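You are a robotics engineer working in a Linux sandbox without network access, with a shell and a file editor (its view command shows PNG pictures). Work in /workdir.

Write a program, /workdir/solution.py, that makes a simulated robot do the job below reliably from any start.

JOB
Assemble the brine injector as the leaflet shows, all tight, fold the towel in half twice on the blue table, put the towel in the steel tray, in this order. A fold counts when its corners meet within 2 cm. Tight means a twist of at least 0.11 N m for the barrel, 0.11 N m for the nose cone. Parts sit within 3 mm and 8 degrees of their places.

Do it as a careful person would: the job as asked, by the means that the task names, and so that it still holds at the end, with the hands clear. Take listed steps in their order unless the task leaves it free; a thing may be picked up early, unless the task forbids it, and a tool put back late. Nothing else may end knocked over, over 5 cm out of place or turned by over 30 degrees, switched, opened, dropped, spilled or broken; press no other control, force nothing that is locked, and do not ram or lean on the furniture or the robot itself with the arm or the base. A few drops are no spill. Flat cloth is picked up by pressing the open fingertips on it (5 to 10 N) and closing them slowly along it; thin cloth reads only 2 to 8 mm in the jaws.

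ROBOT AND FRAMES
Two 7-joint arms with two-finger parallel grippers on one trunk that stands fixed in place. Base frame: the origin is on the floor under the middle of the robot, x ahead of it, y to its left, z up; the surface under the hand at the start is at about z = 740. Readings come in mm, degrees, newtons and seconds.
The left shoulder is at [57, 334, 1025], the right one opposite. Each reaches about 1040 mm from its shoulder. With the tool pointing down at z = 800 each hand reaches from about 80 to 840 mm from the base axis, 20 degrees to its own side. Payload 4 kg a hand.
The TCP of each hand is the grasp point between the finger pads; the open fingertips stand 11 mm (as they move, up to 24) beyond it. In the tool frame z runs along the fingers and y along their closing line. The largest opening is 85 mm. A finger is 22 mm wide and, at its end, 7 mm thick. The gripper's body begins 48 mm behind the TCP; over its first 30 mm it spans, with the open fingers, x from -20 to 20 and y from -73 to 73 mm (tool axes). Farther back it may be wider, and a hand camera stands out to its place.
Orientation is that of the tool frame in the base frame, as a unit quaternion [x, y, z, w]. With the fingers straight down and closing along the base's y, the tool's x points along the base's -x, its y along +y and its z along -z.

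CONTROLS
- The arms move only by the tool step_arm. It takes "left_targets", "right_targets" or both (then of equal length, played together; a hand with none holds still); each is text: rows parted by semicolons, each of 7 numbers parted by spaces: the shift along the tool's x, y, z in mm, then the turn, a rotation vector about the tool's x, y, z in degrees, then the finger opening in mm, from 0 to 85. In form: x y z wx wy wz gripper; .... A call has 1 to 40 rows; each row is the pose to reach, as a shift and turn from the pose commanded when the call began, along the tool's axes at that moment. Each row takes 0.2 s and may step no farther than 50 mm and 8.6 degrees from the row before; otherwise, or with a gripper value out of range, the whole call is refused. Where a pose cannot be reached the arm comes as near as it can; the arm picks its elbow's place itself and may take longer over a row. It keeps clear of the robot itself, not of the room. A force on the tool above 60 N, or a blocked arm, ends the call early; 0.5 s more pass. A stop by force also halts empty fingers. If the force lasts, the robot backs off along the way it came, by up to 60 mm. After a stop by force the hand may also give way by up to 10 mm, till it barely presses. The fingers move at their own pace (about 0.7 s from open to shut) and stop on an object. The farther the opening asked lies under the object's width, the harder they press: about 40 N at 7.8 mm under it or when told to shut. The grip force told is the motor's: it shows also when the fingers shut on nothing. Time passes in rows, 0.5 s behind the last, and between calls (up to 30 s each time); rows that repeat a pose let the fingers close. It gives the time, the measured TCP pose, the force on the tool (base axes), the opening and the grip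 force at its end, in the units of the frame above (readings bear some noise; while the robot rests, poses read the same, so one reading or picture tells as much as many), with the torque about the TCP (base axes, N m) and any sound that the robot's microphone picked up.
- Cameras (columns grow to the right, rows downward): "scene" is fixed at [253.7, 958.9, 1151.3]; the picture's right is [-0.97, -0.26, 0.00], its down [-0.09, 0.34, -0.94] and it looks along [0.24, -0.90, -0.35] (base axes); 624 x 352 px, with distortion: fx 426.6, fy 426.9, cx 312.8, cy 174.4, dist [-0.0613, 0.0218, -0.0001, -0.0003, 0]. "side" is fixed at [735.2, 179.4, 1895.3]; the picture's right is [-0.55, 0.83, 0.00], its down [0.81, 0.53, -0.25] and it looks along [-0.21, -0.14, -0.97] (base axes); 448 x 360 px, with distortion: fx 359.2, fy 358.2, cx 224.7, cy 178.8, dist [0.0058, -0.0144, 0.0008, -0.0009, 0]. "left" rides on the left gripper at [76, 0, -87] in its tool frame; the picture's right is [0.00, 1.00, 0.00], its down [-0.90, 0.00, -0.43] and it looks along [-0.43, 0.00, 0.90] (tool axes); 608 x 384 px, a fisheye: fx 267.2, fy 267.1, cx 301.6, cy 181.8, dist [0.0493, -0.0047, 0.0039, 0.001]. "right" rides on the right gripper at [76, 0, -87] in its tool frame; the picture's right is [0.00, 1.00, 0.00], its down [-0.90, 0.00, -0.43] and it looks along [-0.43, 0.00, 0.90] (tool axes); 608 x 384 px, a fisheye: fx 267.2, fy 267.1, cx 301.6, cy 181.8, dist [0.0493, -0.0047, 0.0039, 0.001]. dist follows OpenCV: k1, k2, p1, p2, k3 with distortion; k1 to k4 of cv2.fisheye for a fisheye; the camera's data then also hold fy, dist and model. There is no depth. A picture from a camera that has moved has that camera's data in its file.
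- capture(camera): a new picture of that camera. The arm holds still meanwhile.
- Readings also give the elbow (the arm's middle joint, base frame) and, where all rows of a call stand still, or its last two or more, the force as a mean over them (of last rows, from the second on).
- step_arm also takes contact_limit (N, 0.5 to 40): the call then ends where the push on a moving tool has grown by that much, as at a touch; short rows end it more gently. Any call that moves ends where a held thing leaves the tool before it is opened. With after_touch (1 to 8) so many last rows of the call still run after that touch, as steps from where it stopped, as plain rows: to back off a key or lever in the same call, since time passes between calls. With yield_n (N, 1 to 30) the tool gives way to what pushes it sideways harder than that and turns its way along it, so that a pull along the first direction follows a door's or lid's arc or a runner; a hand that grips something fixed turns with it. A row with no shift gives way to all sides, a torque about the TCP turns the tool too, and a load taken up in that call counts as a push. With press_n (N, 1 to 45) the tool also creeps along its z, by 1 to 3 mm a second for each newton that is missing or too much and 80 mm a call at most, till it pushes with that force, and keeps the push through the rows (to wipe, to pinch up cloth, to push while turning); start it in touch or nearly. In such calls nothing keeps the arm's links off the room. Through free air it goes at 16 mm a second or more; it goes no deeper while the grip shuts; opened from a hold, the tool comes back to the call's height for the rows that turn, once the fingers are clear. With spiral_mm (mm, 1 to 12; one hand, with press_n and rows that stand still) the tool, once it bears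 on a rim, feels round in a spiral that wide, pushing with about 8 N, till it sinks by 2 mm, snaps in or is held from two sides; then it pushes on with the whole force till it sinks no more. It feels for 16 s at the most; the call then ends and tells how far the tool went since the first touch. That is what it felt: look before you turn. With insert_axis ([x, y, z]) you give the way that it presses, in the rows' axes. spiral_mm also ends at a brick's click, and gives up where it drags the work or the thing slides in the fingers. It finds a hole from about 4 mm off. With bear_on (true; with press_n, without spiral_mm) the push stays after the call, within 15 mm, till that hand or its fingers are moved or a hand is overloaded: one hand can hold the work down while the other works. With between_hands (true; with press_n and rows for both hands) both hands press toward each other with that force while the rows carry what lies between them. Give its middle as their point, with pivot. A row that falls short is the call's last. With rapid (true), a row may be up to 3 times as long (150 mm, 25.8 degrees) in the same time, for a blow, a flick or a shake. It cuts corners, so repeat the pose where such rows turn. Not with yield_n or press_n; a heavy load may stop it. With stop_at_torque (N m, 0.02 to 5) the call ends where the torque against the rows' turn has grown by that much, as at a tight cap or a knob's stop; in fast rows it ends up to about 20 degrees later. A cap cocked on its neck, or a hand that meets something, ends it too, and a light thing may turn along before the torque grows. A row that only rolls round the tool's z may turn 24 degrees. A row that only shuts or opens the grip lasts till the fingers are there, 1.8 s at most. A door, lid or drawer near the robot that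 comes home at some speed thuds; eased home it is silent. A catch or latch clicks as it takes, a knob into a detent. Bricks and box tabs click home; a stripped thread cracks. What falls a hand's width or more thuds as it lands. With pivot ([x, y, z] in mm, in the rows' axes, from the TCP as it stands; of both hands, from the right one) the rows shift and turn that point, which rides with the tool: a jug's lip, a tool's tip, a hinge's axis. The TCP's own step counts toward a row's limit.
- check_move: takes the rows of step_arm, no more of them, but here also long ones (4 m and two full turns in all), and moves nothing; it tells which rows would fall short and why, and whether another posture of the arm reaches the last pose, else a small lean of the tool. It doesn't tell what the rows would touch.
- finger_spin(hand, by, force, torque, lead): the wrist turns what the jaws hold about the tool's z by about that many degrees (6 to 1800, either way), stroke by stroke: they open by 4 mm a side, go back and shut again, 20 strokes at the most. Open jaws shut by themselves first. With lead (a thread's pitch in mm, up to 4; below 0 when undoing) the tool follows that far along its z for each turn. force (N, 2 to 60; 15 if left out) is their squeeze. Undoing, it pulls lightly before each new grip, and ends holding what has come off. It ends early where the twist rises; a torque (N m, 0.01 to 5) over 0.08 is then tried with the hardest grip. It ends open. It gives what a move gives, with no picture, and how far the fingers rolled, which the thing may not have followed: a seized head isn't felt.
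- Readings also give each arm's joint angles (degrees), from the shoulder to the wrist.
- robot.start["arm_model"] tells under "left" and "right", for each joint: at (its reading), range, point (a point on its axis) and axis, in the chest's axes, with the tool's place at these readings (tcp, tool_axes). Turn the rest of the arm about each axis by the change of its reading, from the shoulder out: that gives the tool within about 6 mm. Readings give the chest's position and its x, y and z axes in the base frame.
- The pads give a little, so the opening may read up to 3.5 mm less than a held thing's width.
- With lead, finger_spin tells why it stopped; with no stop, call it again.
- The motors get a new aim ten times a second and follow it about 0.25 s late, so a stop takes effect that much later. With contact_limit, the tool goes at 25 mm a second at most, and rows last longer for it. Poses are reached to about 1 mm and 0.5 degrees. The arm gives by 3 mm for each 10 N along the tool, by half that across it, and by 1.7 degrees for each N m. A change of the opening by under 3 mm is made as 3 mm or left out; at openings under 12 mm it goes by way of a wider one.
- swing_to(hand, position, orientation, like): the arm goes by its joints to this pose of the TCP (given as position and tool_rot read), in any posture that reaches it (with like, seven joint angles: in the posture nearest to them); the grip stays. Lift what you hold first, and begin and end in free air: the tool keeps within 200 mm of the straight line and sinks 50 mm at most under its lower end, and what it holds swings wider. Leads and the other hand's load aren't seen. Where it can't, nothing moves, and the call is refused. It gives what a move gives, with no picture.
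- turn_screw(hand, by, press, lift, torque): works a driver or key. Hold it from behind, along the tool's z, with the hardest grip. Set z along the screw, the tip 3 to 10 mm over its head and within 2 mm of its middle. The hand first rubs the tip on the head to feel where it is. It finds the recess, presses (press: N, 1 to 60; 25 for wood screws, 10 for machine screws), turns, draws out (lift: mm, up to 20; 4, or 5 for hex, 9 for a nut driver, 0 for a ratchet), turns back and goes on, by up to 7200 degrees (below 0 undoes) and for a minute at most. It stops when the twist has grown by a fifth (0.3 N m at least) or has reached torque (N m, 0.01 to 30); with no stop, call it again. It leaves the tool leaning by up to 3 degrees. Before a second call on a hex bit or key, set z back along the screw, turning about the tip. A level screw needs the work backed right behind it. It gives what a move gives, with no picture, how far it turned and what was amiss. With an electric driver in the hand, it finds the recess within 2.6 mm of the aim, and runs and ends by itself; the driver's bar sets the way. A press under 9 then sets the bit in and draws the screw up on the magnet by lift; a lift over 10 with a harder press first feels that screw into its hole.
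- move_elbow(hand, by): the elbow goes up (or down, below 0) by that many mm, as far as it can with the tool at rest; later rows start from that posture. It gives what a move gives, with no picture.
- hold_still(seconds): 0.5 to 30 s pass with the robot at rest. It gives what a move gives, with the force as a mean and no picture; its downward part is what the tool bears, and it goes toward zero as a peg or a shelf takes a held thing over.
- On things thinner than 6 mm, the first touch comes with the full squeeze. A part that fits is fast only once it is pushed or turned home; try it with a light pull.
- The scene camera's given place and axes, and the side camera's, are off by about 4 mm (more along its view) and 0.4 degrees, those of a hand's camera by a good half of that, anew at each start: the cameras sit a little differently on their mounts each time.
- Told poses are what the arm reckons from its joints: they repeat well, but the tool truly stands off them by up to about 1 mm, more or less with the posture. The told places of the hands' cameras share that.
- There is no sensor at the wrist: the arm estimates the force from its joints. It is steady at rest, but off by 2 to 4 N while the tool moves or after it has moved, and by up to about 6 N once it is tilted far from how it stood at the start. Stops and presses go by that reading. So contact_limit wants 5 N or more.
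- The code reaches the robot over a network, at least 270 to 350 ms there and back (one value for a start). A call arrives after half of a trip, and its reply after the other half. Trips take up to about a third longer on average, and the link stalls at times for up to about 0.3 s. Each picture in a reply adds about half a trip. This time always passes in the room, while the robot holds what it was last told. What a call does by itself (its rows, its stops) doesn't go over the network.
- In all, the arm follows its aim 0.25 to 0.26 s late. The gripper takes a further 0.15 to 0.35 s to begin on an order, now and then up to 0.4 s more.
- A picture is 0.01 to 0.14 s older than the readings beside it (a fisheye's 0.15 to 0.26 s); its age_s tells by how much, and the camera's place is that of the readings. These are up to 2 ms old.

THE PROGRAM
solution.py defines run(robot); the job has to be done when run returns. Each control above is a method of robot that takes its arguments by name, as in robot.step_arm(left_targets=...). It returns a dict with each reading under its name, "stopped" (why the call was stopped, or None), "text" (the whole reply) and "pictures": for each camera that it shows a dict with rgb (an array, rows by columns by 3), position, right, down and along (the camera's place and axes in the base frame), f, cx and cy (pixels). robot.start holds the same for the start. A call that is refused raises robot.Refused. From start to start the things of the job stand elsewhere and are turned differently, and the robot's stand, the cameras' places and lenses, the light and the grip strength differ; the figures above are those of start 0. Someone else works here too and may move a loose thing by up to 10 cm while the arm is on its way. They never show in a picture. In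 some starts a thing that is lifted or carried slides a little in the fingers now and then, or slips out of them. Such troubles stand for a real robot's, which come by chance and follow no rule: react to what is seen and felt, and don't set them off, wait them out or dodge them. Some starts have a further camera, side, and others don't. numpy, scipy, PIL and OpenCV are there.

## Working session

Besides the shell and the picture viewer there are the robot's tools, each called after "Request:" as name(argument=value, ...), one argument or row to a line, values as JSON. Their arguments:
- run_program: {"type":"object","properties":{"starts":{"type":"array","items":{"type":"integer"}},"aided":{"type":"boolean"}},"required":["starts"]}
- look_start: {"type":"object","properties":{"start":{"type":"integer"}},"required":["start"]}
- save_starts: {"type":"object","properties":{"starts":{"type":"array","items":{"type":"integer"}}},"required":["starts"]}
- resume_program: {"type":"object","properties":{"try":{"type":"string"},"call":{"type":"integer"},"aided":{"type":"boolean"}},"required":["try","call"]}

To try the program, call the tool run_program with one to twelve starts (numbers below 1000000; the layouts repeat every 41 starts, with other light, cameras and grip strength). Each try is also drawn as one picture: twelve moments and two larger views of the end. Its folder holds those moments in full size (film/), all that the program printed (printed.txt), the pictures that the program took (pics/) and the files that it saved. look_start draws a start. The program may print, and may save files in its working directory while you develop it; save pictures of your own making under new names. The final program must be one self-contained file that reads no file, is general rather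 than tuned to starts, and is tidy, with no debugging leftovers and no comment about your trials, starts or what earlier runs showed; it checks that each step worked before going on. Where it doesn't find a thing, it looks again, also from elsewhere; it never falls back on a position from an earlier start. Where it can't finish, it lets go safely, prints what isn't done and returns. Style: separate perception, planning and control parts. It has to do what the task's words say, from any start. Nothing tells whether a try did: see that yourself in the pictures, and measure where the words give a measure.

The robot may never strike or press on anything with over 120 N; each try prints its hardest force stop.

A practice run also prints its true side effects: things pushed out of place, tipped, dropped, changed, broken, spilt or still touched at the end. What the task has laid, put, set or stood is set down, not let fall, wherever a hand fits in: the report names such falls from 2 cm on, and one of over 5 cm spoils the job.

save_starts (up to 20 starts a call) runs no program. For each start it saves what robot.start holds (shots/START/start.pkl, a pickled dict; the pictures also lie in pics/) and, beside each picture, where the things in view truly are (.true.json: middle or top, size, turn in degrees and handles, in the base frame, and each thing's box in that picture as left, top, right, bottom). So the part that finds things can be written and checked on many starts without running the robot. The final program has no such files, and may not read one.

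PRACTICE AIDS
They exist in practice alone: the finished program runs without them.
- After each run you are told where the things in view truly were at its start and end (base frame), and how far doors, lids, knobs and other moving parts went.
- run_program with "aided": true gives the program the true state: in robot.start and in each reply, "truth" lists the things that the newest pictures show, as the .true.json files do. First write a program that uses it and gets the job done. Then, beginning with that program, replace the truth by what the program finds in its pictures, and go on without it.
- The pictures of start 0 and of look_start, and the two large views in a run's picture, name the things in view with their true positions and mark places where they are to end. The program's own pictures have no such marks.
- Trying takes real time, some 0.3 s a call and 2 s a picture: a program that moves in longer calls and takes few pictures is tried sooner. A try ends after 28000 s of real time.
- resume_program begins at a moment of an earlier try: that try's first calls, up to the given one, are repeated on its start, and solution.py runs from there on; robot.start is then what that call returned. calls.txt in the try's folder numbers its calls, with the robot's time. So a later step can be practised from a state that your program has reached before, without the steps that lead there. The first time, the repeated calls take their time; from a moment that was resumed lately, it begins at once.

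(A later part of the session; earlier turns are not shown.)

```bash
cd /workdir && wc -l src/* && cat src/l_towel.py
```

```text
   101 src/a_geom.py
    85 src/b_kin.py
   100 src/c_shapes.py
   114 src/c_things.py
   157 src/d_view.py
   183 src/e_fit.py
   126 src/f_furniture.py
   253 src/g_parts.py
   209 src/g_towel.py
   286 src/h_plan.py
   310 src/h_plan2.py
   366 src/h_plan3.py
   216 src/i_control.py
   174 src/j_scout.py
   306 src/k_assembly.py
   176 src/l_towel.py
    19 src/m_job.py
  3181 total


# ---------------------------------------------------------------------------
# Control: the towel
# ---------------------------------------------------------------------------

class TowelWork:
    """Spreads, folds and stows the towel, all by one means: pinch it up, let it hang, and draw it out flat."""

    def __init__(self, rig, scout):
        self.rig, self.scout, self.floor = rig, scout, Floor(rig.things)
        self.spot, self.long = rig.things["towel"].pose.p, Y
        self.folds, self.spine, self.last, self.wary, self.setbacks, self.thickness = [], X, [], True, 0, 0.0
        self.side = 1  # whether the four corners lie to the left (1) or right (-1) of the way that the spine faces
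        self.habit = 0  # how many times in a row the towel was stretched, or, below 0, shaken out

    def run(self):
        for attempt in range(24):
            try:
                if self.advance(min(max(attempt - 6, 0) + 3 * self.setbacks, 8)):
                    return
            except Trouble as trouble:
                print(f"At the towel: {trouble}")
                self.setbacks += 1
                self.rig.let_go()
        raise Failure("the towel could not be folded and stowed")

    def advance(self, variety):
        """Look at the towel and do what it needs next; tells whether nothing was left to do."""
        things = self.rig.things
        if len(self.folds) == 2:
            self.scout.find_again("tray", find_tray)
        outline = self.inspect()
        stowed = len(self.folds) == 2 and outline.share_in(things["tray"]) > 0.5
        if self.folds and not self.is_folded(outline, stowed):
            self.folds = []
        if len(self.folds) == 2 and outline.share_in(things["tray"]) > 0.97:
            return True
        if len(self.folds) == 2:
            options = stowings(things["tray"], outline, self.spine, self.side)
        elif self.folds:
            options = second_folds(self.floor, outline, self.spine, self.folds[0])
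        else:
            options = (first_folds(self.floor, outline, self.spine * bool(self.last))
                       + stretchings(self.floor, outline, self.last, 5 * max(self.habit - 1, 0))
                       + shakings_out(self.floor, outline, self.last, 4 * max(-self.habit - 2, 0)))
        for option in options:
            option.cost += variety * self.rig.chance.random()
        done = self.handle(options, outline)
        if done and done.folded:
            self.folds.append(done.folded)
        if done:
            self.habit = 0 if self.folds else max(self.habit, 0) + 1 if done.hang.neat else min(self.habit, 0) - 1
        return False

    def is_folded(self, outline, stowed):
        if stowed:
            return max(outline.rectangle(self.spine)[1:]) < max(self.folds[-1]) + 35
        return outline.fold_gap(self.spine, *self.folds[-1]) < 20

    def inspect(self):
        """The towel's outline, seen from above."""
        rig = self.rig
        for distance in (380 if self.folds else 460, 460, 500, 540):
            angles = lattice(range(0, 360, 15), (-10, 0, 10, -25))
            poses = [viewpoint(self.spot, distance, down(bearing(self.long) + 90 + yaw, pitch), 15) for yaw, pitch in angles]
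            costs = np.abs(angles[:, 1] + 10) / 10 + np.abs(wrap(angles[:, 0], 90)) / 10 + np.abs(wrap(angles[:, 0], 180)) / 30
            rig.lead(rig.right, rig.choices(rig.right, poses, costs), 85, rig.aside(rig.left, self.spot))
            outline = Outline(rig.look(rig.right), rig.things, self.spot)
            rig.things["towel"] = outline.body(45) if outline.area else self.scout.hunt_towel()
            shift, self.spot = norm(rig.things["towel"].pose.p - self.spot), rig.things["towel"].pose.p
            if outline.area and (shift < 90 or outline.free.mean() > 0.95):
                return outline
        raise Trouble("the towel is not to be seen in full")

    def handle(self, options, outline):
        """Carry out the best of these options; returns it if the cloth was held to the end."""
        rig = self.rig
        option, courses = self.approach(options)
        arms = [course.arm for course in courses]
        if self.wary and (outline.likeness_near(option.nips[-1].point, rig.look(arms[-1])) or 1) < 0.45:
            self.wary = False
            return None
        self.wary = True
        held = self.pinch(option, courses) and self.lay(option, courses)
        rig.follow({arm: [arm.pose @ Pose(-55 * Z)] for arm in arms}, step=12)
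        self.setbacks = 0 if held else self.setbacks + 1
        if held:
            self.side = np.sign(np.cross(self.spine, front_of(option.nips))[2]) if option.folded else self.side
            self.spine, self.spot = option.way, vec(*option.end[:2], TABLE_Z) - (option.hang.drop - option.pinch.ahead) / 2 * option.way
            self.long = self.spine if option.hang.drop > option.hang.span + 20 else np.cross(Z, self.spine)
            self.last = abreast(option.end + (option.pinch.ahead - 28) * option.way, option.way, option.hang.span, 0, len(arms))
        return option if held else None

    def approach(self, options):
        """Bring the hands over the nips of the best option whose whole course is in reach from there."""
        rig = self.rig
        for _ in range(4):
            option, courses = plan_handling(rig.planner, options)
            if courses is None:
                break
            with contextlib.suppress(Blocked):
                if self.hover(courses, option.pinch.sweep) and rig.in_reach({c.arm: [(pose, 20) for pose in c.way] for c in courses}):
                    return option, courses
            options = [other for other in options if other.nips is not option.nips or other.way @ option.way < 0.99]
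        raise Trouble("the hands can't get at the towel")

    def hover(self, courses, opening):
        rig, arms = self.rig, [course.arm for course in courses]
        if len(courses) == 2:
            return rig.travel_both({c.arm: (c.poses[0], c.joints[0]) for c in courses}, dict.fromkeys(arms, opening))
        stops, idle = list(zip(courses[0].way, courses[0].joints)), rig.other(arms[0])
        nearest = max((pose.p for pose in courses[0].way), key=lambda point: idle.kinematics.outward * point[1])
        rig.lead(arms[0], stops[:1], opening, rig.aside(idle, nearest), stops[::3])
        return True

    def pinch(self, option, courses):
        """Gather the cloth up between the fingers and lift it a little. If a layer stays behind, smooth it out again."""
        rig, pinch = self.rig, option.pinch
        creeps = {course.arm: pinch.creep * nip.outward for course, nip in zip(courses, option.nips)}
        rig.follow({c.arm: [c.poses[1].shifted((fingertip(pinch.sweep) - 13) * Z)] for c in courses}, step=15, rest=0)
        for wait in (8, 2, 2):
            start = min(pinch.sweep, *(arm.width + 1 for arm in creeps))
            widths = [start] * wait + [*np.linspace(start, 0, round(start / pinch.pace) + 1), 0]
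            if not rig.play({arm: [(arm.aim.shifted((start - width) / pinch.sweep * creep), width) for width in widths]
                             for arm, creep in creeps.items()}, press_n=10 if self.setbacks else pinch.press):
                break
        pressed = {arm: arm.pose for arm in creeps}
        if self.draw(courses, slice(2, 3), 12):
            self.thickness = self.thickness if self.folds else min(arm.width for arm in creeps)
            return True
        rig.follow({arm: [pose.shifted(HOVER * Z)] for arm, pose in pressed.items()}, step=10, rest=0)
        self.smooth({arm: -creep for arm, creep in creeps.items()}, pinch.sweep)
        return False

    def smooth(self, shifts, sweep):
        """Set the fingertips down on the cloth and open them along it, while each hand makes its shift."""
        widths = [0] * 6 + list(np.linspace(0, sweep, round(sweep / 5) + 1))
        self.rig.play({arm: [(arm.aim.shifted((fingertip(width) - fingertip(0) - HOVER + 1) * Z + width / sweep * shift), width)
                             for width in widths] for arm, shift in shifts.items()}, press_n=5)

    def lay(self, option, courses):
        """Let the cloth hang, draw it out and open the fingers; tells whether they held it to the end."""
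        rig, arms = self.rig, [course.arm for course in courses]
        held = not option.hang.slack or self.draw(courses, slice(3, 4), 25) and self.tauten(option, courses)
        held = held and self.draw(courses, slice(3, 5), 25) and self.draw(courses, slice(5, 8), 18)
        held = held and (not option.pinch.smooths or self.draw(courses, slice(8, -1), 9))
        if not held:
            self.last = []
            if len(arms) == 2:
                rig.follow({course.arm: [course.poses[-2].shifted(25 * Z)] for course in courses}, step=20, contact_limit=12)
            rig.follow({arm: [arm.pose.shifted(min(TABLE_Z + 45 - arm.pose.p[2], 0) * Z)] for arm in arms}, step=20, contact_limit=8)
        if held and option.pinch.smooths:
            self.smooth(dict.fromkeys(arms, option.pinch.stroke * option.way), option.pinch.sweep)
        else:
            rig.play({arm: [(arm.aim, width) for width in (16, 32)] for arm in arms})
        return held

    def tauten(self, option, courses):
        """Move the hands apart till the cloth is taut between them, and fit the rest of their courses to that span."""
        def line():
            first, second = (course.arm.pose @ (fingertip(0) * Z) for course in courses)
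            return second - first

        shift = (WIDEST - norm(line())) / 2 * unit(line() * [1, 1, 0])
        self.rig.follow({c.arm: [c.arm.aim.shifted(sign * shift)] for c, sign in zip(courses, (-1, 1))}, step=4, rest=0, contact_limit=6)
        option.hang = Hang.by_corners(norm(line()) - 6)
        for course, nips in zip(courses, zip(*option.stages())):
            course.poses[3:-1] = [nip.tool(*course.stance) for nip in nips[3:]]
        return min(course.arm.width for course in courses) > 0.9

    def draw(self, courses, stages, step):
        """Run through some stages; tells whether each hand got there with the cloth, and with more than one layer of a folded one."""
        self.rig.follow({course.arm: course.poses[stages] for course in courses}, step=step)
        arrived = all(norm(course.arm.pose.p - course.poses[stages][-1].p) < 22 for course in courses)
        return arrived and min(course.arm.width for course in courses) > (1.25 * self.thickness if self.folds else 0.9)
```

```bash
cd /workdir && cat src/h_plan3.py
```

```text
# ---------------------------------------------------------------------------
# Planning: how to handle the towel
# ---------------------------------------------------------------------------

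ASIDE = 18.0  # of a nip from the cloth's edge, across the closing line
GLIDE = 0.28  # the slope on which the hanging cloth is brought down, so that its end trails from the first touch
WIDEST = 315.0  # how far apart two corners are pulled at most
HOVER = 3.0  # of the fingertips over the table, before they are pressed on to smooth the cloth
OVERLAP = 4.0  # a fold is made this far behind the middle, as its upper half creeps back when it is laid


@dataclasses.dataclass
class Pinch:
    """How the fingertips gather the cloth, and how they let it go."""

    sweep: float  # the opening from which they close
    press: float
    creep: float = 0.0  # how far the hand goes outward meanwhile; at half the sweep, one finger stands still
    smooths: bool = False  # they open bearing on the cloth, the inner one standing still, and so undo the pinch
    lean: float = 0.0  # of the hand at the end
    pace: float = 6.0
    tug: float = 0.0  # they come down backwards, so that the hem falls outward, and then draw the cloth taut again by this much

    @property
    def taken_up(self):
        """How much cloth on each side of the middle gets between the fingers."""
        return self.sweep / 2 - 5

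    @property
    def ahead(self):
        """How far the cloth will lie ahead of where it is let go."""
        return self.sweep + 8 if self.smooths else self.sweep / 2

    @property
    def stroke(self):
        """How far the hand goes outward while it lets go."""
        return self.smooths * self.sweep / 2 + self.tug


SHAKE, SPREAD = Pinch(42, 7), Pinch(42, 7, smooths=True, tug=32)
FOLDS, CARRY = (Pinch(42, 7), Pinch(80, 10, lean=20)), Pinch(80, 10, -40, smooths=True)


@dataclasses.dataclass
class Nip:
    """Where the fingertips hold the cloth. They close along the outward direction; the hand leans that way."""

    point: np.ndarray
    outward: np.ndarray
    lean: float = 0.0

    def tool(self, side, pitch):
        R = turn(np.cross(Z, self.outward), self.lean) @ down(bearing(self.outward) + 90 * side, pitch)
        return Pose(self.point - fingertip(0) * R[:, 2] + 11 * abs(math.sin(math.radians(pitch))) * Z, R)

    def shifted(self, shift):
        return Nip(self.point + shift, self.outward)


def front_of(nips):
    return nips[0].outward if len(nips) == 1 else unit(np.cross(nips[1].point - nips[0].point, Z))


def abreast(middle, outward, span, lean=0.0, count=2):
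    """Nips side by side, from the right to the left of the outward direction."""
    return [Nip(middle + k * span * np.cross(Z, outward), outward, lean) for k in ((-0.5, 0.5) if count == 2 else (0,))]


@dataclasses.dataclass
class Hang:
    """How the cloth hangs from its nips: their span, and its drop below them, give or take the doubt."""

    span: float
    drop: float
    doubt: float = 12.0
    slack: bool = False  # the span is a guess; the true one has to be felt
    neat: bool = True  # it hangs by a line of its weave, and so will lie flat

    @classmethod
    def by_corners(cls, span):
        return cls(span, float(np.interp(span, (150, 215, 275, WIDEST), (330, 305, 247, 245))), 22, neat=False)


@dataclasses.dataclass
class Handling:
    """Lifting the cloth by some nips till it hangs free, then drawing it out one way, and a little along the table, to an end."""

    nips: list
    pinch: Pinch
    hang: Hang
    way: np.ndarray
    end: np.ndarray
    slip: float
    lean: float
    clearance: float
    cost: float = 0.0
    folded: tuple = ()  # if it makes a fold: the length of the spine, and the depth from there to the open edge

    def stages(self):
        """The nips over the cloth, on it, lifted, with it hanging, carried over, round the first touch, and at the end."""
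        nips, way, (span, drop, doubt, slack, _) = self.nips, self.way, dataclasses.astuple(self.hang)
        outward, middle, gap = front_of(nips), np.mean([nip.point for nip in nips], axis=0), norm(nips[0].point - nips[-1].point)
        touch, glide = self.end - (drop + self.slip) * way + drop * Z, way / GLIDE - Z
        top, early = touch - doubt * glide, min(max(drop - 190, 0) / 220, 0.5)
        hanging = middle + early * (top - middle) * [1, 1, 0] + ((1 - early / 4) * drop + self.clearance) * Z
        later = [(top + max(self.clearance - doubt, 1) * Z, self.lean), (top, self.lean), (touch + (doubt + 8) * glide, self.lean)]
        if self.pinch.smooths:
            later += [(self.end - self.pinch.tug / 3 * way + 28 * Z, 0), (self.end - self.pinch.tug * way + HOVER * Z, 0)]
        else:
            later += [(self.end + 10 * Z, self.pinch.lean)]
        return [[nip.shifted(70 * Z + unit(nip.point - middle) * max(90 - gap / 2, 0)) for nip in nips], nips,
                [nip.shifted(40 * Z + self.pinch.creep * nip.outward) for nip in nips],
                abreast(hanging, turn(Z, early * wrap(bearing(way) - bearing(outward))) @ outward,
                        np.clip(gap - 15, 140, 215) if slack else span, 0, len(nips)),
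                *(abreast(point, way, span, lean, len(nips)) for point, lean in later)]


@dataclasses.dataclass
class Course:
    """One hand's share in handling the cloth: a pose for each stage, and one drawn back."""

    arm: Arm
    stance: tuple
    poses: list
    way: list  # the same in shorter steps, each with its joint angles and the room that the arm takes up
    joints: np.ndarray
    cost: float
    bulk: np.ndarray


def courses_for(planner, arm, nips, pinch, counts):
    """The ways in which one arm can take these nips, stage by stage."""
    courses, rise = [], level_under(nips[1].point, planner.things) - TABLE_Z
    nips = [nips[0], nips[1].shifted((rise + 6 * (rise > 0)) * Z), *nips[2:]]
    for side, pitch in itertools.product((1, -1), (0, 14, -14, 26)):
        poses = [nip.tool(side, pitch) for nip in nips]
        poses.append(poses[-1].shifted(pinch.stroke * nips[-1].outward) @ Pose(-55 * Z))
        way = [poses[0], *through(poses, counts)]
        joints, strain = planner.posture(arm, way)
        if joints is None:
            continue
        parts = (pinch.sweep, way[:counts[0] + 1]), (20, way[counts[0]:]), (max(pinch.smooths * pinch.sweep, 32), way[-1:])
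        balls = [placed_at(hand_balls(width), part) for width, part in parts]
        room = min(gaps(b, planner.obstacles("table", "towel"), 25).min() for b in balls)
        if room > 5:
            cost = strain + abs(pitch) / 14 + 4 * shortfall(room, 25) + np.abs(joints[0] - arm.joints).max() / 150
            courses.append(Course(arm, (side, pitch), poses, way, joints, cost, arm.bulk(way, joints, 20)))
    return courses


def share_out(planner, stages, pinch, bound=np.inf):
    """The cheapest way, if below the bound, for the arms to take the nips through these stages: its cost, and a course for each nip."""
    hands, best = list(zip(*stages)), None
    counts = [*paces([[nip.tool(1, 0) for nip in nips] for nips in hands], 60, 20), 1]
    for arms in itertools.permutations(planner.arms, len(hands)):
        for courses in itertools.product(*(courses_for(planner, *pair, pinch, counts) for pair in zip(arms, hands))):
            cost = sum(course.cost for course in courses)
            if cost < bound and len(courses) == 2:
                room = apart(courses[0].bulk, courses[1].bulk).min()
                cost += 4 * shortfall(room, 45) if room > 20 else np.inf
            if cost < bound:
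                best, bound = courses, cost
    return bound, best


def plan_handling(planner, options):
    """The cheapest of these handlings that the arms can do, and its courses."""
    best, least, patience, pickups = (None, None), np.inf, 10, {}
    for option in sorted(options, key=lambda option: option.cost):
        if id(option.nips) not in pickups:
            pickups[id(option.nips)] = share_out(planner, option.stages()[:3], option.pinch)[0]
        if option.cost >= least - 2 or not patience:
            break
        if option.cost + pickups[id(option.nips)] < least:
            patience -= least < np.inf
            cost, courses = share_out(planner, option.stages(), option.pinch, least - option.cost)
            if courses:
                best, least = (option, courses), option.cost + cost
    return best


class Floor:
    """How unwelcome the towel is at each spot of the table's front part: lying there, swept along, or with the hands at it."""

    STEP = 6.0
    WEIGHTS = {"stand": (0, 7, 0, 20), "leaflet": (1, 1.5, 16, 22), "tray": (4, 0.6, 2, 12), "board": (1, 1, 1, 20)}  # and a margin

    def __init__(self, things):
        self.table, self.stand = things["table top"].pose, things["stand"].pose.p
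        self.spots = np.stack(np.meshgrid(*(np.arange(*ends, self.STEP) for ends in ((-540, 300), (-600, 500))), [0], indexing="ij"), -1)[:, :, 0]
        self.brink = shortfall(np.maximum(self.inland(self.table @ self.spots) + 10, 0), 25)
        self.layers = np.multiply.outer((0, 0.2, 1), self.brink)
        for name, (*weights, margin) in self.WEIGHTS.items():
            corners = self.table.inverse() @ (things[name].pose @ things[name].shape.vertices) - self.spots[0, 0]
            free = cv2.fillConvexPoly(np.ones(self.brink.shape, np.uint8), cv2.convexHull(np.int32(corners[:, 1::-1] / self.STEP + 0.5)), 0)
            self.layers += np.multiply.outer(weights, shortfall(self.STEP * cv2.distanceTransform(free, cv2.DIST_L2, 5), margin))
        self.home = np.zeros(3)
        self.place = functools.cache(self.place)
        self.home = self.place(0, 300, 360, 0, 1, 0)[0]

    def inland(self, points):
        """How far behind the table's near edge some points are."""
        return (self.table.inverse() @ points)[..., 0] + TABLE_TOP.vertices[:, 0].max()

    def place(self, yaw, length, width, slip, care, pull=1.0):
        """The middle of the best place for a rectangle that is drawn this way, the last of it along the table, and its cost."""
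        offsets = lattice(*[np.arange(-60, 61) * self.STEP] * 2, [0]) @ self.table.R.T
        along, across = offsets @ heading(yaw), np.abs(offsets @ heading(yaw + 90)) < width / 2
        lying, swept, ahead = (across & (along < length / 2) & (along > length / 2 - depth) for depth in (length, length + slip, 40))
        layers = (self.layers[0] + care * self.brink, *self.layers[1:])
        cost = sum(cv2.filter2D(layer, -1, np.float64(weights.reshape(121, 121)), borderType=cv2.BORDER_REPLICATE)
                   for layer, weights in zip(layers, (lying, swept, ahead))) * self.STEP ** 2 / 2500
        spots = self.table @ self.spots
        cost += pull * (np.linalg.norm(spots - self.home, axis=-1) / 100) ** 2
        cost += (np.maximum(spots[..., 0] + offsets[swept, 0].max() - 700, 0) / 50) ** 2
        cost += (np.maximum(220 - spots[..., 0] - offsets[swept, 0].min(), 0) / 30) ** 2
        cost[(self.spots[..., 0] > -80) | (np.abs(self.spots[..., 1]) > 200)] = np.inf
        best = np.unravel_index(cost.argmin(), cost.shape)
        return spots[best].copy(), float(cost[best])


def layings(floor, nips, pinch, hang, width, cost, folded=()):
    """Options for laying the cloth out anew on the table, with the outward side of the nips ahead."""
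    options, length = [], 10 * round((hang.drop + pinch.ahead) / 10)
    for way, (extra, care, stint) in itertools.product(map(heading, range(0, 360, 30)), ((35, 6, 0), (10, 6, 1.5), (10, 0.7, 8))):
        slip = (hang.doubt + 8) * (1 / GLIDE - 1) + extra
        middle, crowding = floor.place(bearing(way), length, width, slip + hang.doubt, care)
        end = middle + way * (hang.drop - pinch.ahead) / 2
        tail = end - hang.drop * way
        crowding += 0 if folded else (max(-170 - tail[1], 0) * abs(way[1]) + max(tail[0] - 640, 0)) / 12  # out of one arm's reach
        for lean in (0, 30, 55)[:2 + (hang.drop > 300)]:
            option = Handling(nips, pinch, hang, way, end, slip, lean, 20 if hang.drop > 380 else 35, 0, folded)
            track = np.array([[nip.point for nip in stage] for stage in option.stages()[1:]])
            nearness = shortfall(np.linalg.norm((np.linspace(track[:-1], track[1:], 5) - floor.stand)[..., :2], axis=-1).min() - 55, 55)
            overboard = shortfall(max(floor.inland(track[3:].mean(1)).min() + 20, 0), 110) * (2 if len(nips) > 1 else 40)
            askew = abs(way[0] * way[1]) * (8 if len(nips) > 1 and hang.drop > 200 else 2)
            option.cost = cost + crowding + askew + (angle_between(front_of(nips), way) + lean) / 60 + 10 * nearness + overboard + stint
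            options.append(option)
    return options


def turned_round(nips):
    return [Nip(nip.point, -nip.outward) for nip in nips[::-1]]


def nips_on(weave, axis, across, ends):
    """Nips at the two ends of a line along an axis of the weave; their outward side is that of the higher places."""
    frames = [weave.frame(np.roll((along, across), axis)) for along in ends]
    nips = [Nip(vec(*frame[0, :2], TABLE_Z), unit(frame[2 - axis])) for frame in frames]
    return nips if np.cross(nips[1].point - nips[0].point, Z) @ nips[0].outward > 0 else nips[::-1]


def held_before(nip, last):
    return any(norm((nip.point - other.point)[:2]) < 60 for other in last)


def stretchings(floor, outline, last, toll):
    """Options for lifting the towel by a long line of its weave: at best a hem, and the one that trailed last.

    Mostly it is turned over, which leaves the held edge on top; a short hem falls open from there in the first fold."""
    lines = []
    for weave, axis, end in itertools.product(outline.weaves, (0, 1), (0, 1)):
        size, hem_at = TOWEL if len(weave.cells) > 20 else np.roll(vec(*TOWEL[::-1]), axis), end * weave.last[1 - axis]
        doubled = outline.area < 0.6 * TOWEL.prod() and weave.last[axis] > 6 and weave.last[1 - axis] < 4
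        for across, first, final in weave.strips(axis):
            inside, missing = abs(across - hem_at) - 0.5, STRIPES[axis] - 1 - (final - first)
            if final - first < 4 or inside >= weave.last[1 - axis] / 2:
                continue
            hem = min(weave.hems[1 - axis, end] * STRIPES[axis] / (final - first), 1) if inside <= doubled else 0
            fault = outline.fault(weave, np.roll(lattice((first - 0.5, final + 0.5), [hem_at + end - 0.5]), axis, 1))
            inset = (SPREAD.sweep / 2 + 7) / CELL[1 - axis]
            nips = nips_on(weave, axis, across + (2 * end - 1) * (1 - inset), (first + 0.08, final - 0.08))
            nips = nips if end else turned_round(nips)
            span = max(norm(nips[0].point - nips[1].point), (final - first - 0.18) * size[axis] / STRIPES[axis]) + 1
            drop = math.hypot(size[1 - axis] - (inside + inset) * CELL.min() - SPREAD.taken_up, ASIDE + missing * CELL[axis])
            leading = 1 + (nips[0].outward @ last[0].outward if last else 0)
            doubt = leading * (1 if weave.last[1 - axis] == STRIPES[1 - axis] - 1 else 6) + 20 * (1 - hem) + min(fault, 20) / 3
            cost = toll + 4.5 * missing + 6 * (final - first < 5) + (3 + 3 * doubled) * abs(inside - doubled) + doubt - 6 * axis
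            lines.append((cost, axis == missing == 0, nips, Hang(span, min(drop, 400), 18), TOWEL[axis] + 10))
    idle = 25 if outline.area > 0.9 * TOWEL.prod() else 10
    return [option for cost, lengthwise, nips, *rest in sorted(lines, key=lambda line: line[0])[:4]
            for option in layings(floor, nips, SPREAD, *rest, cost + 10 * (not lengthwise))
            + layings(floor, turned_round(nips), SHAKE, *rest, cost + idle * lengthwise)]


def nips_at_corner(trust, point, ways):
    """Where to take a corner. One that lies flat is pinched along its weave, as it would only shear on the bias."""
    point, inward = vec(*point[:2], TABLE_Z), unit(ways.sum(0))
    if trust < 0.6:
        return [Nip(point + 45 * inward, -inward)]
    normals = np.cross(Z, ways * [[1], [-1]])
    return [Nip(point + max(21 + 45 * ways[0] @ ways[1], 8) * hem + 31 * normal, -normal) for hem, normal in zip(ways, normals)]


def shakings_out(floor, outline, last, toll):
    """Options for lifting the towel by two of its corners, or else by one.

    A corner may also lie hidden where the towel was held last, and at the point farthest from there."""
    found = outline.corners()[:5]
    found.append((0.55, *outline.farthest_from([nip.point for nip in last] or [found[0][1] if found else floor.home])))
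    corners = [(corner[0], nip) for corner in found for nip in nips_at_corner(*corner)]
    options = [option for trust, nip in sorted(corners, key=lambda corner: -corner[0])[:4]
               for option in layings(floor, [nip], SHAKE, Hang(0, 390, 20, neat=False), 250,
                                     toll + 56 - 14 * trust + 6 * held_before(nip, last))]
    corners += [(0.65, nip) for nip in last if outline.value("cloth", nip.point[None, None]) > 0.5]
    pairs = []
    for (first_trust, first), (second_trust, second) in itertools.permutations(corners, 2):
        gap, front = norm(first.point - second.point), front_of([first, second])
        if 100 < gap < 430 and not (held_before(first, last) and held_before(second, last)):
            nips = [Nip(nip.point, nip.outward * (1 if nip.outward @ front > 0 else -1)) for nip in (first, second)]
            cost = 71 - 27 * (first_trust + second_trust) + np.clip(gap - 210, 0, 70) / 12 - 4 * (nips[0].outward + nips[1].outward) @ front
            pairs.append((cost, nips))
    slack = dataclasses.replace(Hang.by_corners(215), slack=True)
    return options + [option for cost, nips in sorted(pairs, key=lambda pair: pair[0])[:8]
                      for option in layings(floor, nips, SHAKE, slack, 350, toll + cost)]


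def halving(floor, nips, pinch, spine, depth, cost):
    """Options for folding the cloth along the line through two nips, by lifting it there and laying it down doubled."""
    return layings(floor, nips, pinch, Hang(norm(nips[0].point - nips[1].point), depth - pinch.taken_up), spine + 20, cost, (spine, depth))


def first_folds(floor, outline, drawn):
    """Options for the first fold, if the towel lies open. Its middle is found by counting stripes from a short hem.

    The hem by which it was last drawn may be turned in. That half has to go on top, where it can be checked afterwards."""
    options = []
    for weave, sense in itertools.product(outline.weaves[:1], (1, -1)):
        (length, width), start = weave.last, weave.last[0] * (sense < 0)
        trailed = sense * unit(weave.frame(weave.last / 2)[1]) @ drawn > 0.9
        if width == STRIPES[1] - 1 and length >= STRIPES[0] - 1 - 2 * trailed:
            sides, rows = vec(-0.5, width + 0.5), np.abs(weave.cells[:, 0] - start)
            near, far = (outline.fault(weave, lattice(start + sense * vec(*places), sides)) for places in ((-0.5, 2, 4), (5, 6, 7)))
            cost = (5 * max(near - 6, 0) + 1.5 * max(far - 7, 0) + 8 * max(7 - length, 0) - 25
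                    + 4 * max(5 * width - (rows < 5).sum() - 1, 0) + 2 * (2 * width - (np.abs(rows - 6) < 1).sum()) * (length > 6))
            nips = nips_on(weave, 1, start + sense * ((STRIPES[0] - 1) / 2 + OVERLAP / CELL[0]), sides + vec(ASIDE, -ASIDE) / CELL[1])
            options += halving(floor, turned_round(nips) if sense > 0 else nips, FOLDS[0], TOWEL[1], TOWEL[0] / 2, cost)
    return options


def nips_by_spine(outline, spine, span=0.0):
    """Nips behind that edge of the folded towel which faces this way, and how the cloth would hang from them."""
    pose, depth, _ = outline.rectangle(spine)
    middle = pose @ ((depth / 2 - CARRY.ahead + CARRY.sweep / 2) * X)
    return abreast(middle, pose.R[:, 0], span, 0, 1 + (span > 0)), Hang(span, depth - CARRY.ahead, 15)


def second_folds(floor, outline, spine, sizes):
    """Options for the second fold, halfway between the pairs of corners; the last resort is to lay the towel elsewhere by its spine."""
    pose, (length, width) = outline.rectangle(spine)[0], sizes
    right, left = pose @ np.pad(outline.open_ends(pose).mean(0), ((0, 0), (0, 1)))
    across = unit(left - right)
    middle = (right + left) / 2 + np.cross(across, Z) * norm(pose.p - (right + left) / 2)
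    nips, hang = nips_by_spine(outline, spine, length - 2 * ASIDE)
    return layings(floor, nips, CARRY, hang, length + 20, 25) + [option for outward in (across, -across) for option in halving(
        floor, abreast(middle - OVERLAP * outward, outward, width - 2 * ASIDE), FOLDS[1], width, length / 2, 0)]


def stowings(tray, outline, spine, side):
    """Options for drawing the folded towel into the tray by the spine of its last fold, at best with room left round its corners."""
    nips, hang = nips_by_spine(outline, spine)
    ways = [(sign * tray.pose.R[:, axis], 15 * side * axis, 12 * (1 - axis)) for axis in (0, 1) for sign in (1, -1)]
    return [Handling(nips, CARRY, hang, way, tray.pose.p + aside * np.cross(way, Z) + 9 * Z, 50, 0, 75,
                     cost + angle_between(nips[0].outward, way) / 60) for way, aside, cost in ways]
```

```bash
cd /workdir && cat src/k_assembly.py src/m_job.py
```

```text
# ---------------------------------------------------------------------------
# Control: the injector
# ---------------------------------------------------------------------------

class Assembly:
    """Builds the injector part by part. The left hand works; the right one lends its camera."""

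    HOVER = 9.0  # over its mouth, where a held part is looked at
    TORQUE, LEAD = 0.2, 1.5

    def __init__(self, rig, scout):
        self.rig, self.scout, self.things = rig, scout, rig.things
        self.hand, self.helper = rig.arms
        self.loose = list(PARTS)

    def run(self):
        for part in PARTS:
            if level_under(self.things[part.name].middle, self.things) > TABLE_Z + 11:
                self.persist(part, "aside")
        for part in PARTS:
            self.persist(part, "seat")
            self.loose.remove(part)

    def persist(self, part, aim):
        """Move things till this part has been put on its seat, or aside."""
        for _ in range(14):
            try:
                step = self.approach(part, aim == "seat")
                self.carry_out(step)
                if (step.part, step.kind) == (part, aim):
                    return
            except Trouble as trouble:
                if any(arm.load for arm in self.rig.arms):
                    raise
                print(f"At the {part.name}: {trouble}")
                if isinstance(trouble, Bump):
                    self.rig.let_go()
        raise Failure(f"the {part.name} could not be fitted")

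    def reach(self, arm, stop, opening, ahead):
        """Go to a (pose, joints); the helper gives way where it has to, its camera still turned to the stand."""
        poses, costs = self.rig.aside(self.rig.other(arm), stop[0].p)
        if arm is self.hand:
            places = lattice((-60, -120), (-300, -380, -460), (210, 280), (-75, -90, -105, -120))
            poses = [Pose(self.things["stand"].pose.p + place[:3], down(place[3], -65)) for place in places] + poses
            costs = np.append(np.abs(places - places[1]).sum(1) / 150, costs + 5)
        self.rig.lead(arm, [stop], opening, (poses, costs), ahead, stay=True)

    def next_step(self, part, final):
        for missing in self.loose:
            if missing.name not in self.things:
                self.scout.hunt(missing, self.hand.pose.p)
        for arm in self.rig.arms:
            step = plan_step(self.rig.planner, arm, part, self.loose, final and arm is self.hand)
            if step:
                return step
        part.caution = 0.0
        self.scout.reconsider(part, self.hand)
        raise Trouble(f"no hand can get at the {part.name}")

    def approach(self, part, final):
        """Plan the next step, and bring the hand in front of what it is to move, as just seen."""
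        near_views = {}
        for attempt in range(6):
            step = self.next_step(part, final)
            threaded = threaded_by(step.part, step.pick.part, self.things["stand"]) > 5
            if step.part not in near_views and not threaded:
                near_views[step.part] = self.scout.close_look(step.arm, step.part, step.pick.back)
            self.reach(step.arm, step.pick.stops[1], step.pick.opening, step.pick.stops)
            if threaded:
                return step
            if not self.scout.confirm(step.part, [near_views[step.part], self.rig.look(step.arm)]):
                del near_views[step.part]
                continue
            planned, step.pick.part = step.pick.part, matched(step.part, step.pick.part, self.things[step.part.name].pose)
            middles = [pose @ step.part.shape.middle for pose in (planned, step.pick.part)]
            if norm(middles[1] - middles[0]) < 3.5 + attempt / 2 and planned.gap(step.pick.part)[1] < 7 + 3 * attempt:
                return step
        raise Trouble(f"the {part.name} does not stay in its place")

    def carry_out(self, step):
        if step.kind == "push":
            return self.push_along(step)
        self.take(step)
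        try:
            return self.fit(step.part, step.place) if step.kind == "seat" else self.set_down(step, step.place)
        except Trouble:
            if step.arm.load:
                rest = self.access_now(step.arm, step.pick.hold, rest_station(self.rig.planner, step.arm, step.part))
                self.set_down(step, rest or step.pick)
            raise

    def push_along(self, step):
        rig, arm, shift = self.rig, step.arm, step.place.part.p - step.pick.part.p
        if rig.creep(arm, step.pick.tool) and norm(arm.pose.p - step.pick.tool.p) > 3:
            rig.line(arm, step.pick.back, step=10)
            raise Trouble(f"the fingers did not get behind the {step.part.name}")
        rig.feel(arm, arm.pose.shifted(shift + 4 * unit(shift)), 2.5, 12)
        self.things[step.part.name] = step.part.at(step.place.part)
        clear = arm.pose.shifted(-3 * unit(shift))
        rig.line(arm, clear, clear.shifted(step.place.lift * Z), step=10)

    def take(self, step):
        rig, arm, pick = self.rig, step.arm, step.pick
        if norm(arm.pose.p - pick.back.p) > 2:
            rig.line(arm, pick.back, rest=0)
        if not rig.creep(arm, pick.tool) or norm(arm.pose.p - pick.tool.p) < 3:
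            rig.set_opening(arm, 0)
            if -4 < arm.width - pick.hold.width < 3:
                del self.things[step.part.name]
                step.part.caution = 0.0
                arm.load = step.part.at(pick.hold.tool.inverse())
                rig.line(arm, arm.pose.shifted(pick.lift * Z), step=8, rest=0)
                return
        self.release(arm, pick)
        step.part.caution = (step.part.caution + 1.5) % 6
        raise Trouble(f"the hand got no hold of the {step.part.name}")

    def release(self, arm, access):
        arm.load = None
        self.rig.set_opening(arm, access.opening, 4)
        self.rig.line(arm, arm.pose @ Pose(-access.hold.backoff * Z), step=10)

    def set_down(self, step, place):
        self.reach(step.arm, place.stops[2], 0, place.stops)
        self.rig.creep(step.arm, place.tool.shifted(-5 * Z), 12)
        self.things[step.part.name] = step.part.at(place.part)
        self.release(step.arm, place)

    @staticmethod
    def access_now(arm, hold, station):
        """The access to a station with the hold that the hand truly has, or None."""
        accesses, _ = plan_transfer([dataclasses.replace(hold, tool=arm.load.pose.inverse())], [station])
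        return accesses and accesses[0]

    def watch_places(self, part, place, variety):
        """Poses from which the helper sees a part enter, as square to the working hand's view as can be."""
        held = place.part.shifted((part.depth + self.HOVER) * Z)
        tool = held @ place.hold.tool
        places = lattice((235, 275, 320), range(-165, -14, 15), (-85, -72, -60, -45))
        poses = [viewpoint(held.p, distance, down(*angles), 15) for distance, *angles in places]
        points = held.p + np.concatenate([5 * Lathe.CIRCLE[::12] + level * Z for level in (-18, -9, 0, 5)])
        screens = [Body(hand_shape(place.hold.width), tool), self.things["stand"], self.things["leaflet"]]
        own = unit((tool @ CAMERA.p - held.p) * [1, 1, 0])
        costs = [8 * unseen(points, pose, screens) + 5 * (unit((pose.p - held.p) * [1, 1, 0]) @ own) ** 2 for pose in poses]
        return poses, costs + places @ vec(1 / 50, 0, 1 / 30) + variety * self.rig.chance.random(len(poses))

    def stand_views(self, part, pose):
        return StandViews([self.rig.look(arm) for arm in self.rig.arms], self.things, part, pose)

    def fit(self, part, place):
        """Put the held part on its seat and make it fast."""
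        rig, hand, clicks = self.rig, self.hand, self.rig.clicks
        for attempt in range(2 if part.sheer or part.bore else 4):
            rig.lead(hand, place.stops[2:], 0, self.watch_places(part, place, attempt), place.stops)
            seat = seat_pose(part, self.things["stand"])
            with contextlib.suppress(Slip):
                mouth = self.line_up(part, place)
                if mouth is None:
                    place = self.access_now(hand, place.hold, seat_station(rig.planner, hand, part))
                    if place is None:
                        raise Trouble(f"the {part.name} has slid too far in the fingers")
                    continue
                seat = mouth.shifted((part.seat - part.entry) * Z)
                if not self.insert(part, mouth):
                    continue
                if part.joint == "push":
                    self.press(clicks)
            break
        else:
            if part.bore and mouth:
                part.ends_known, hand.load = True, part.at(upended(part, hand.load.pose))
            raise Trouble(f"the {part.name} does not go on")
        slipped = hand.load is None
        self.release(hand, place)
        if part.joint == "loose" or (slipped and rig.clicks == clicks):
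            self.check(part, seat)
        if part.joint == "screw":
            self.screw(part, seat)
        if part.joint == "push" and rig.clicks == clicks:
            self.press_down(part, seat, clicks)
        if part.joint != "loose":
            body, support = self.stand_views(part, seat).seated(seat)
            self.things[part.name] = part.at(body.pose if support > 0.3 else seat)

    def bring(self, pose, step, limit=6.0):
        """Move the held part to a pose; tells whether something was touched on the way."""
        return self.rig.feel(self.hand, pose @ self.hand.load.pose.inverse(), step, limit)

    def held_pose(self):
        return self.hand.pose @ self.hand.load.pose

    def line_up(self, part, place):
        """Bring the held part close over what takes it. Returns the pose in which it enters, or None if it has slid."""
        hand, mouth = self.hand, place.part.shifted(part.depth * Z)
        for _ in range(3):
            if self.bring(mouth.shifted(self.HOVER * Z), 5, 8):
                self.rig.line(hand, hand.pose.shifted(self.HOVER * Z))
            seen = self.stand_views(part, self.held_pose())
            held = seen.held(self.held_pose(), hand.pose)
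            hand.load, mouth = part.at(hand.pose.inverse() @ held.pose), Pose(seen.mouth(), mouth.R)
            if max(place.hold.tool.gap(hand.load.pose.inverse())) > 5:
                return None
            if norm((mouth.p - held.pose.p)[:2]) < 2.5 and mouth.gap(held.pose)[1] < 2.5:
                break
        return mouth

    def insert(self, part, mouth):
        """Lower the held part through its mouth on to its seat; tells whether it got there. If not, it is lifted out."""
        home = mouth.p[2] - part.depth + (9 if part.slide else 4.5)
        legs = [(5.5, 1.5), (2.5, 1.5), (-5, 1), (17 - part.depth, 4), (-part.depth - 10 * (not part.slide), 1.2)]
        while legs and mouth:
            goal, step = mouth.shifted(legs[0][0] * Z), legs[0][1]
            if goal.p[2] > self.held_pose().p[2] - 1 or not self.bring(goal, step, 5.5 + step / 2):
                del legs[0]
            elif self.held_pose().p[2] < home:
                break
            else:
                rim, mouth = mouth, self.feel_for_way(part, mouth)
        if self.held_pose().p[2] < home:
            return True
        self.rig.line(self.hand, self.hand.pose.shifted(((mouth or rim).p[2] + self.HOVER - self.held_pose().p[2]) * Z), step=5)
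        return False

    def feel_for_way(self, part, mouth):
        """Get the held part past where it has caught. Returns the mouth as it was felt, or None."""
        rig, hand, caught = self.rig, self.hand, self.held_pose().p[2]
        if not part.probes:
            rig.play({hand: [(hand.aim, 0)] * 2}, press_n=8, spiral_mm=3.5, insert_axis=(-hand.pose.R[2]).tolist())
            return Pose(vec(*self.held_pose().p[:2], mouth.p[2]), mouth.R) if self.held_pose().p[2] < caught - 2 else None
        for probe in part.probes:
            tried = mouth.shifted(self.things["stand"].pose.R @ vec(*probe, 0))
            tool = tried.shifted((caught - mouth.p[2]) * Z) @ hand.load.pose.inverse()
            rig.line(hand, hand.aim.shifted(2.5 * Z), tool.shifted(2.5 * Z), step=3, rest=0)
            rig.feel(hand, tool.shifted(-7 * Z), 1.2)
            if self.held_pose().p[2] < caught - 3.5:
                return tried
        return None

    def press(self, clicks):
        """Press down ever harder till a click is heard, or the hand sinks without one."""
        start = self.hand.pose.p[2]
        for stroke in (10, 4, 4, 4, 3):
            if self.rig.clicks > clicks or self.hand.pose.p[2] < start - 6:
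                return
            self.rig.line(self.hand, self.hand.aim.shifted(-stroke * Z), step=1.2, rest=0, contact_limit=30)

    def press_down(self, part, seat, clicks):
        """Press a part home with the fingertips on it."""
        self.things[part.name] = part.at(seat)
        access = plan_press(self.rig.planner, self.hand, part, seat)
        if access:
            self.reach(self.hand, access.stops[2], access.hold.width, access.stops)
            self.rig.creep(self.hand, access.tool.shifted(-8 * Z), 18)
            self.press(clicks)
            self.rig.line(self.hand, access.over, step=8)
            self.rig.line(self.hand, access.over)
        if self.rig.clicks == clicks:
            self.check(part, seat)
            print(f"The {part.name} is on its seat, but it did not click")

    def screw(self, part, seat):
        """Take a part that sits on its thread from above, and turn it till it is tight."""
        rig, hand = self.rig, self.hand
        self.things[part.name] = part.at(seat.shifted(2 * Z))
        access, turned = plan_spin(rig.planner, hand, part, self.things[part.name].pose), 0.0
        if access is None:
            raise Failure(f"the hand can't get over the {part.name}")
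        rolls = [(access.tool @ Pose(np.zeros(3), turn(Z, roll)), access.joints[0]) for roll in range(0, 360, 45)]
        rig.lead(hand, access.stops[1:2], access.opening, self.watch_places(part, access, 0), rolls, stay=True)
        rig.creep(hand, access.tool)
        for _ in range(7):
            rolled, stopped = self.spin(max(900 - turned, 90), self.TORQUE)
            turned += rolled
            if stopped and turned < 300:
                self.spin(-turned - 120, 0.5)
                turned = 0.0
            elif rolled < 20 if stopped else turned > 860:
                break
        rig.line(hand, hand.pose.shifted(access.hold.backoff * Z).turned(from_rotvec(access.lean)), step=10)
        if not stopped or not turned:
            if part.either_way_up:
                part.ends_known, self.things[part.name] = True, part.at(upended(part, seat))
            raise Trouble(f"the thread of the {part.name} does not take")

    def spin(self, angle, torque):
        """Turn what lies between the fingers. Returns by how much, and whether the twist rose to this torque."""
        stopped = self.rig.call("finger_spin", hand=self.hand.name, by=angle, force=20, torque=torque, lead=math.copysign(self.LEAD, angle))
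        self.hand.opening, self.hand.aim = min(self.hand.width, 85), self.hand.pose
        return float(re.search(r"fingers rolled: -?([\d.]+)", self.rig.reply["text"])[1]), "twist" in str(stopped)

    def check(self, part, seat):
        """See that a part lies on its seat; in doubt, look again from nearer by."""
        self.things[part.name] = part.at(seat)
        for closer in (False, True):
            views = [self.scout.close_look(self.hand, part, self.hand.pose) if closer else self.rig.look(self.hand)]
            body, support = StandViews(views + [self.rig.look(self.helper)], self.things, part, seat).seated(seat)
            if support > 0.33 and body.pose.p[2] < seat.p[2] + (3 if part.joint == "loose" else 5):
                self.things[part.name] = part.at(body.pose)
                return
        self.things[part.name] = part.at(body.pose)
        if support <= 0.33:
            del self.things[part.name]
        raise Trouble(f"the {part.name} is not on its seat")


# ---------------------------------------------------------------------------
# The job
# ---------------------------------------------------------------------------

def run(robot):
    rig = Rig(robot)
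    scout = Scout(rig)
    undone = ["assemble the injector", "fold the towel twice and put it in the tray"]
    try:
        scout.survey()
        Assembly(rig, scout).run()
        undone.pop(0)
        TowelWork(rig, scout).run()
        print("The injector is assembled, and the folded towel lies in the tray.")
    except Exception as failure:
        print(f"Not done: {'; '.join(undone)} ({failure}).")
    rig.let_go()
```

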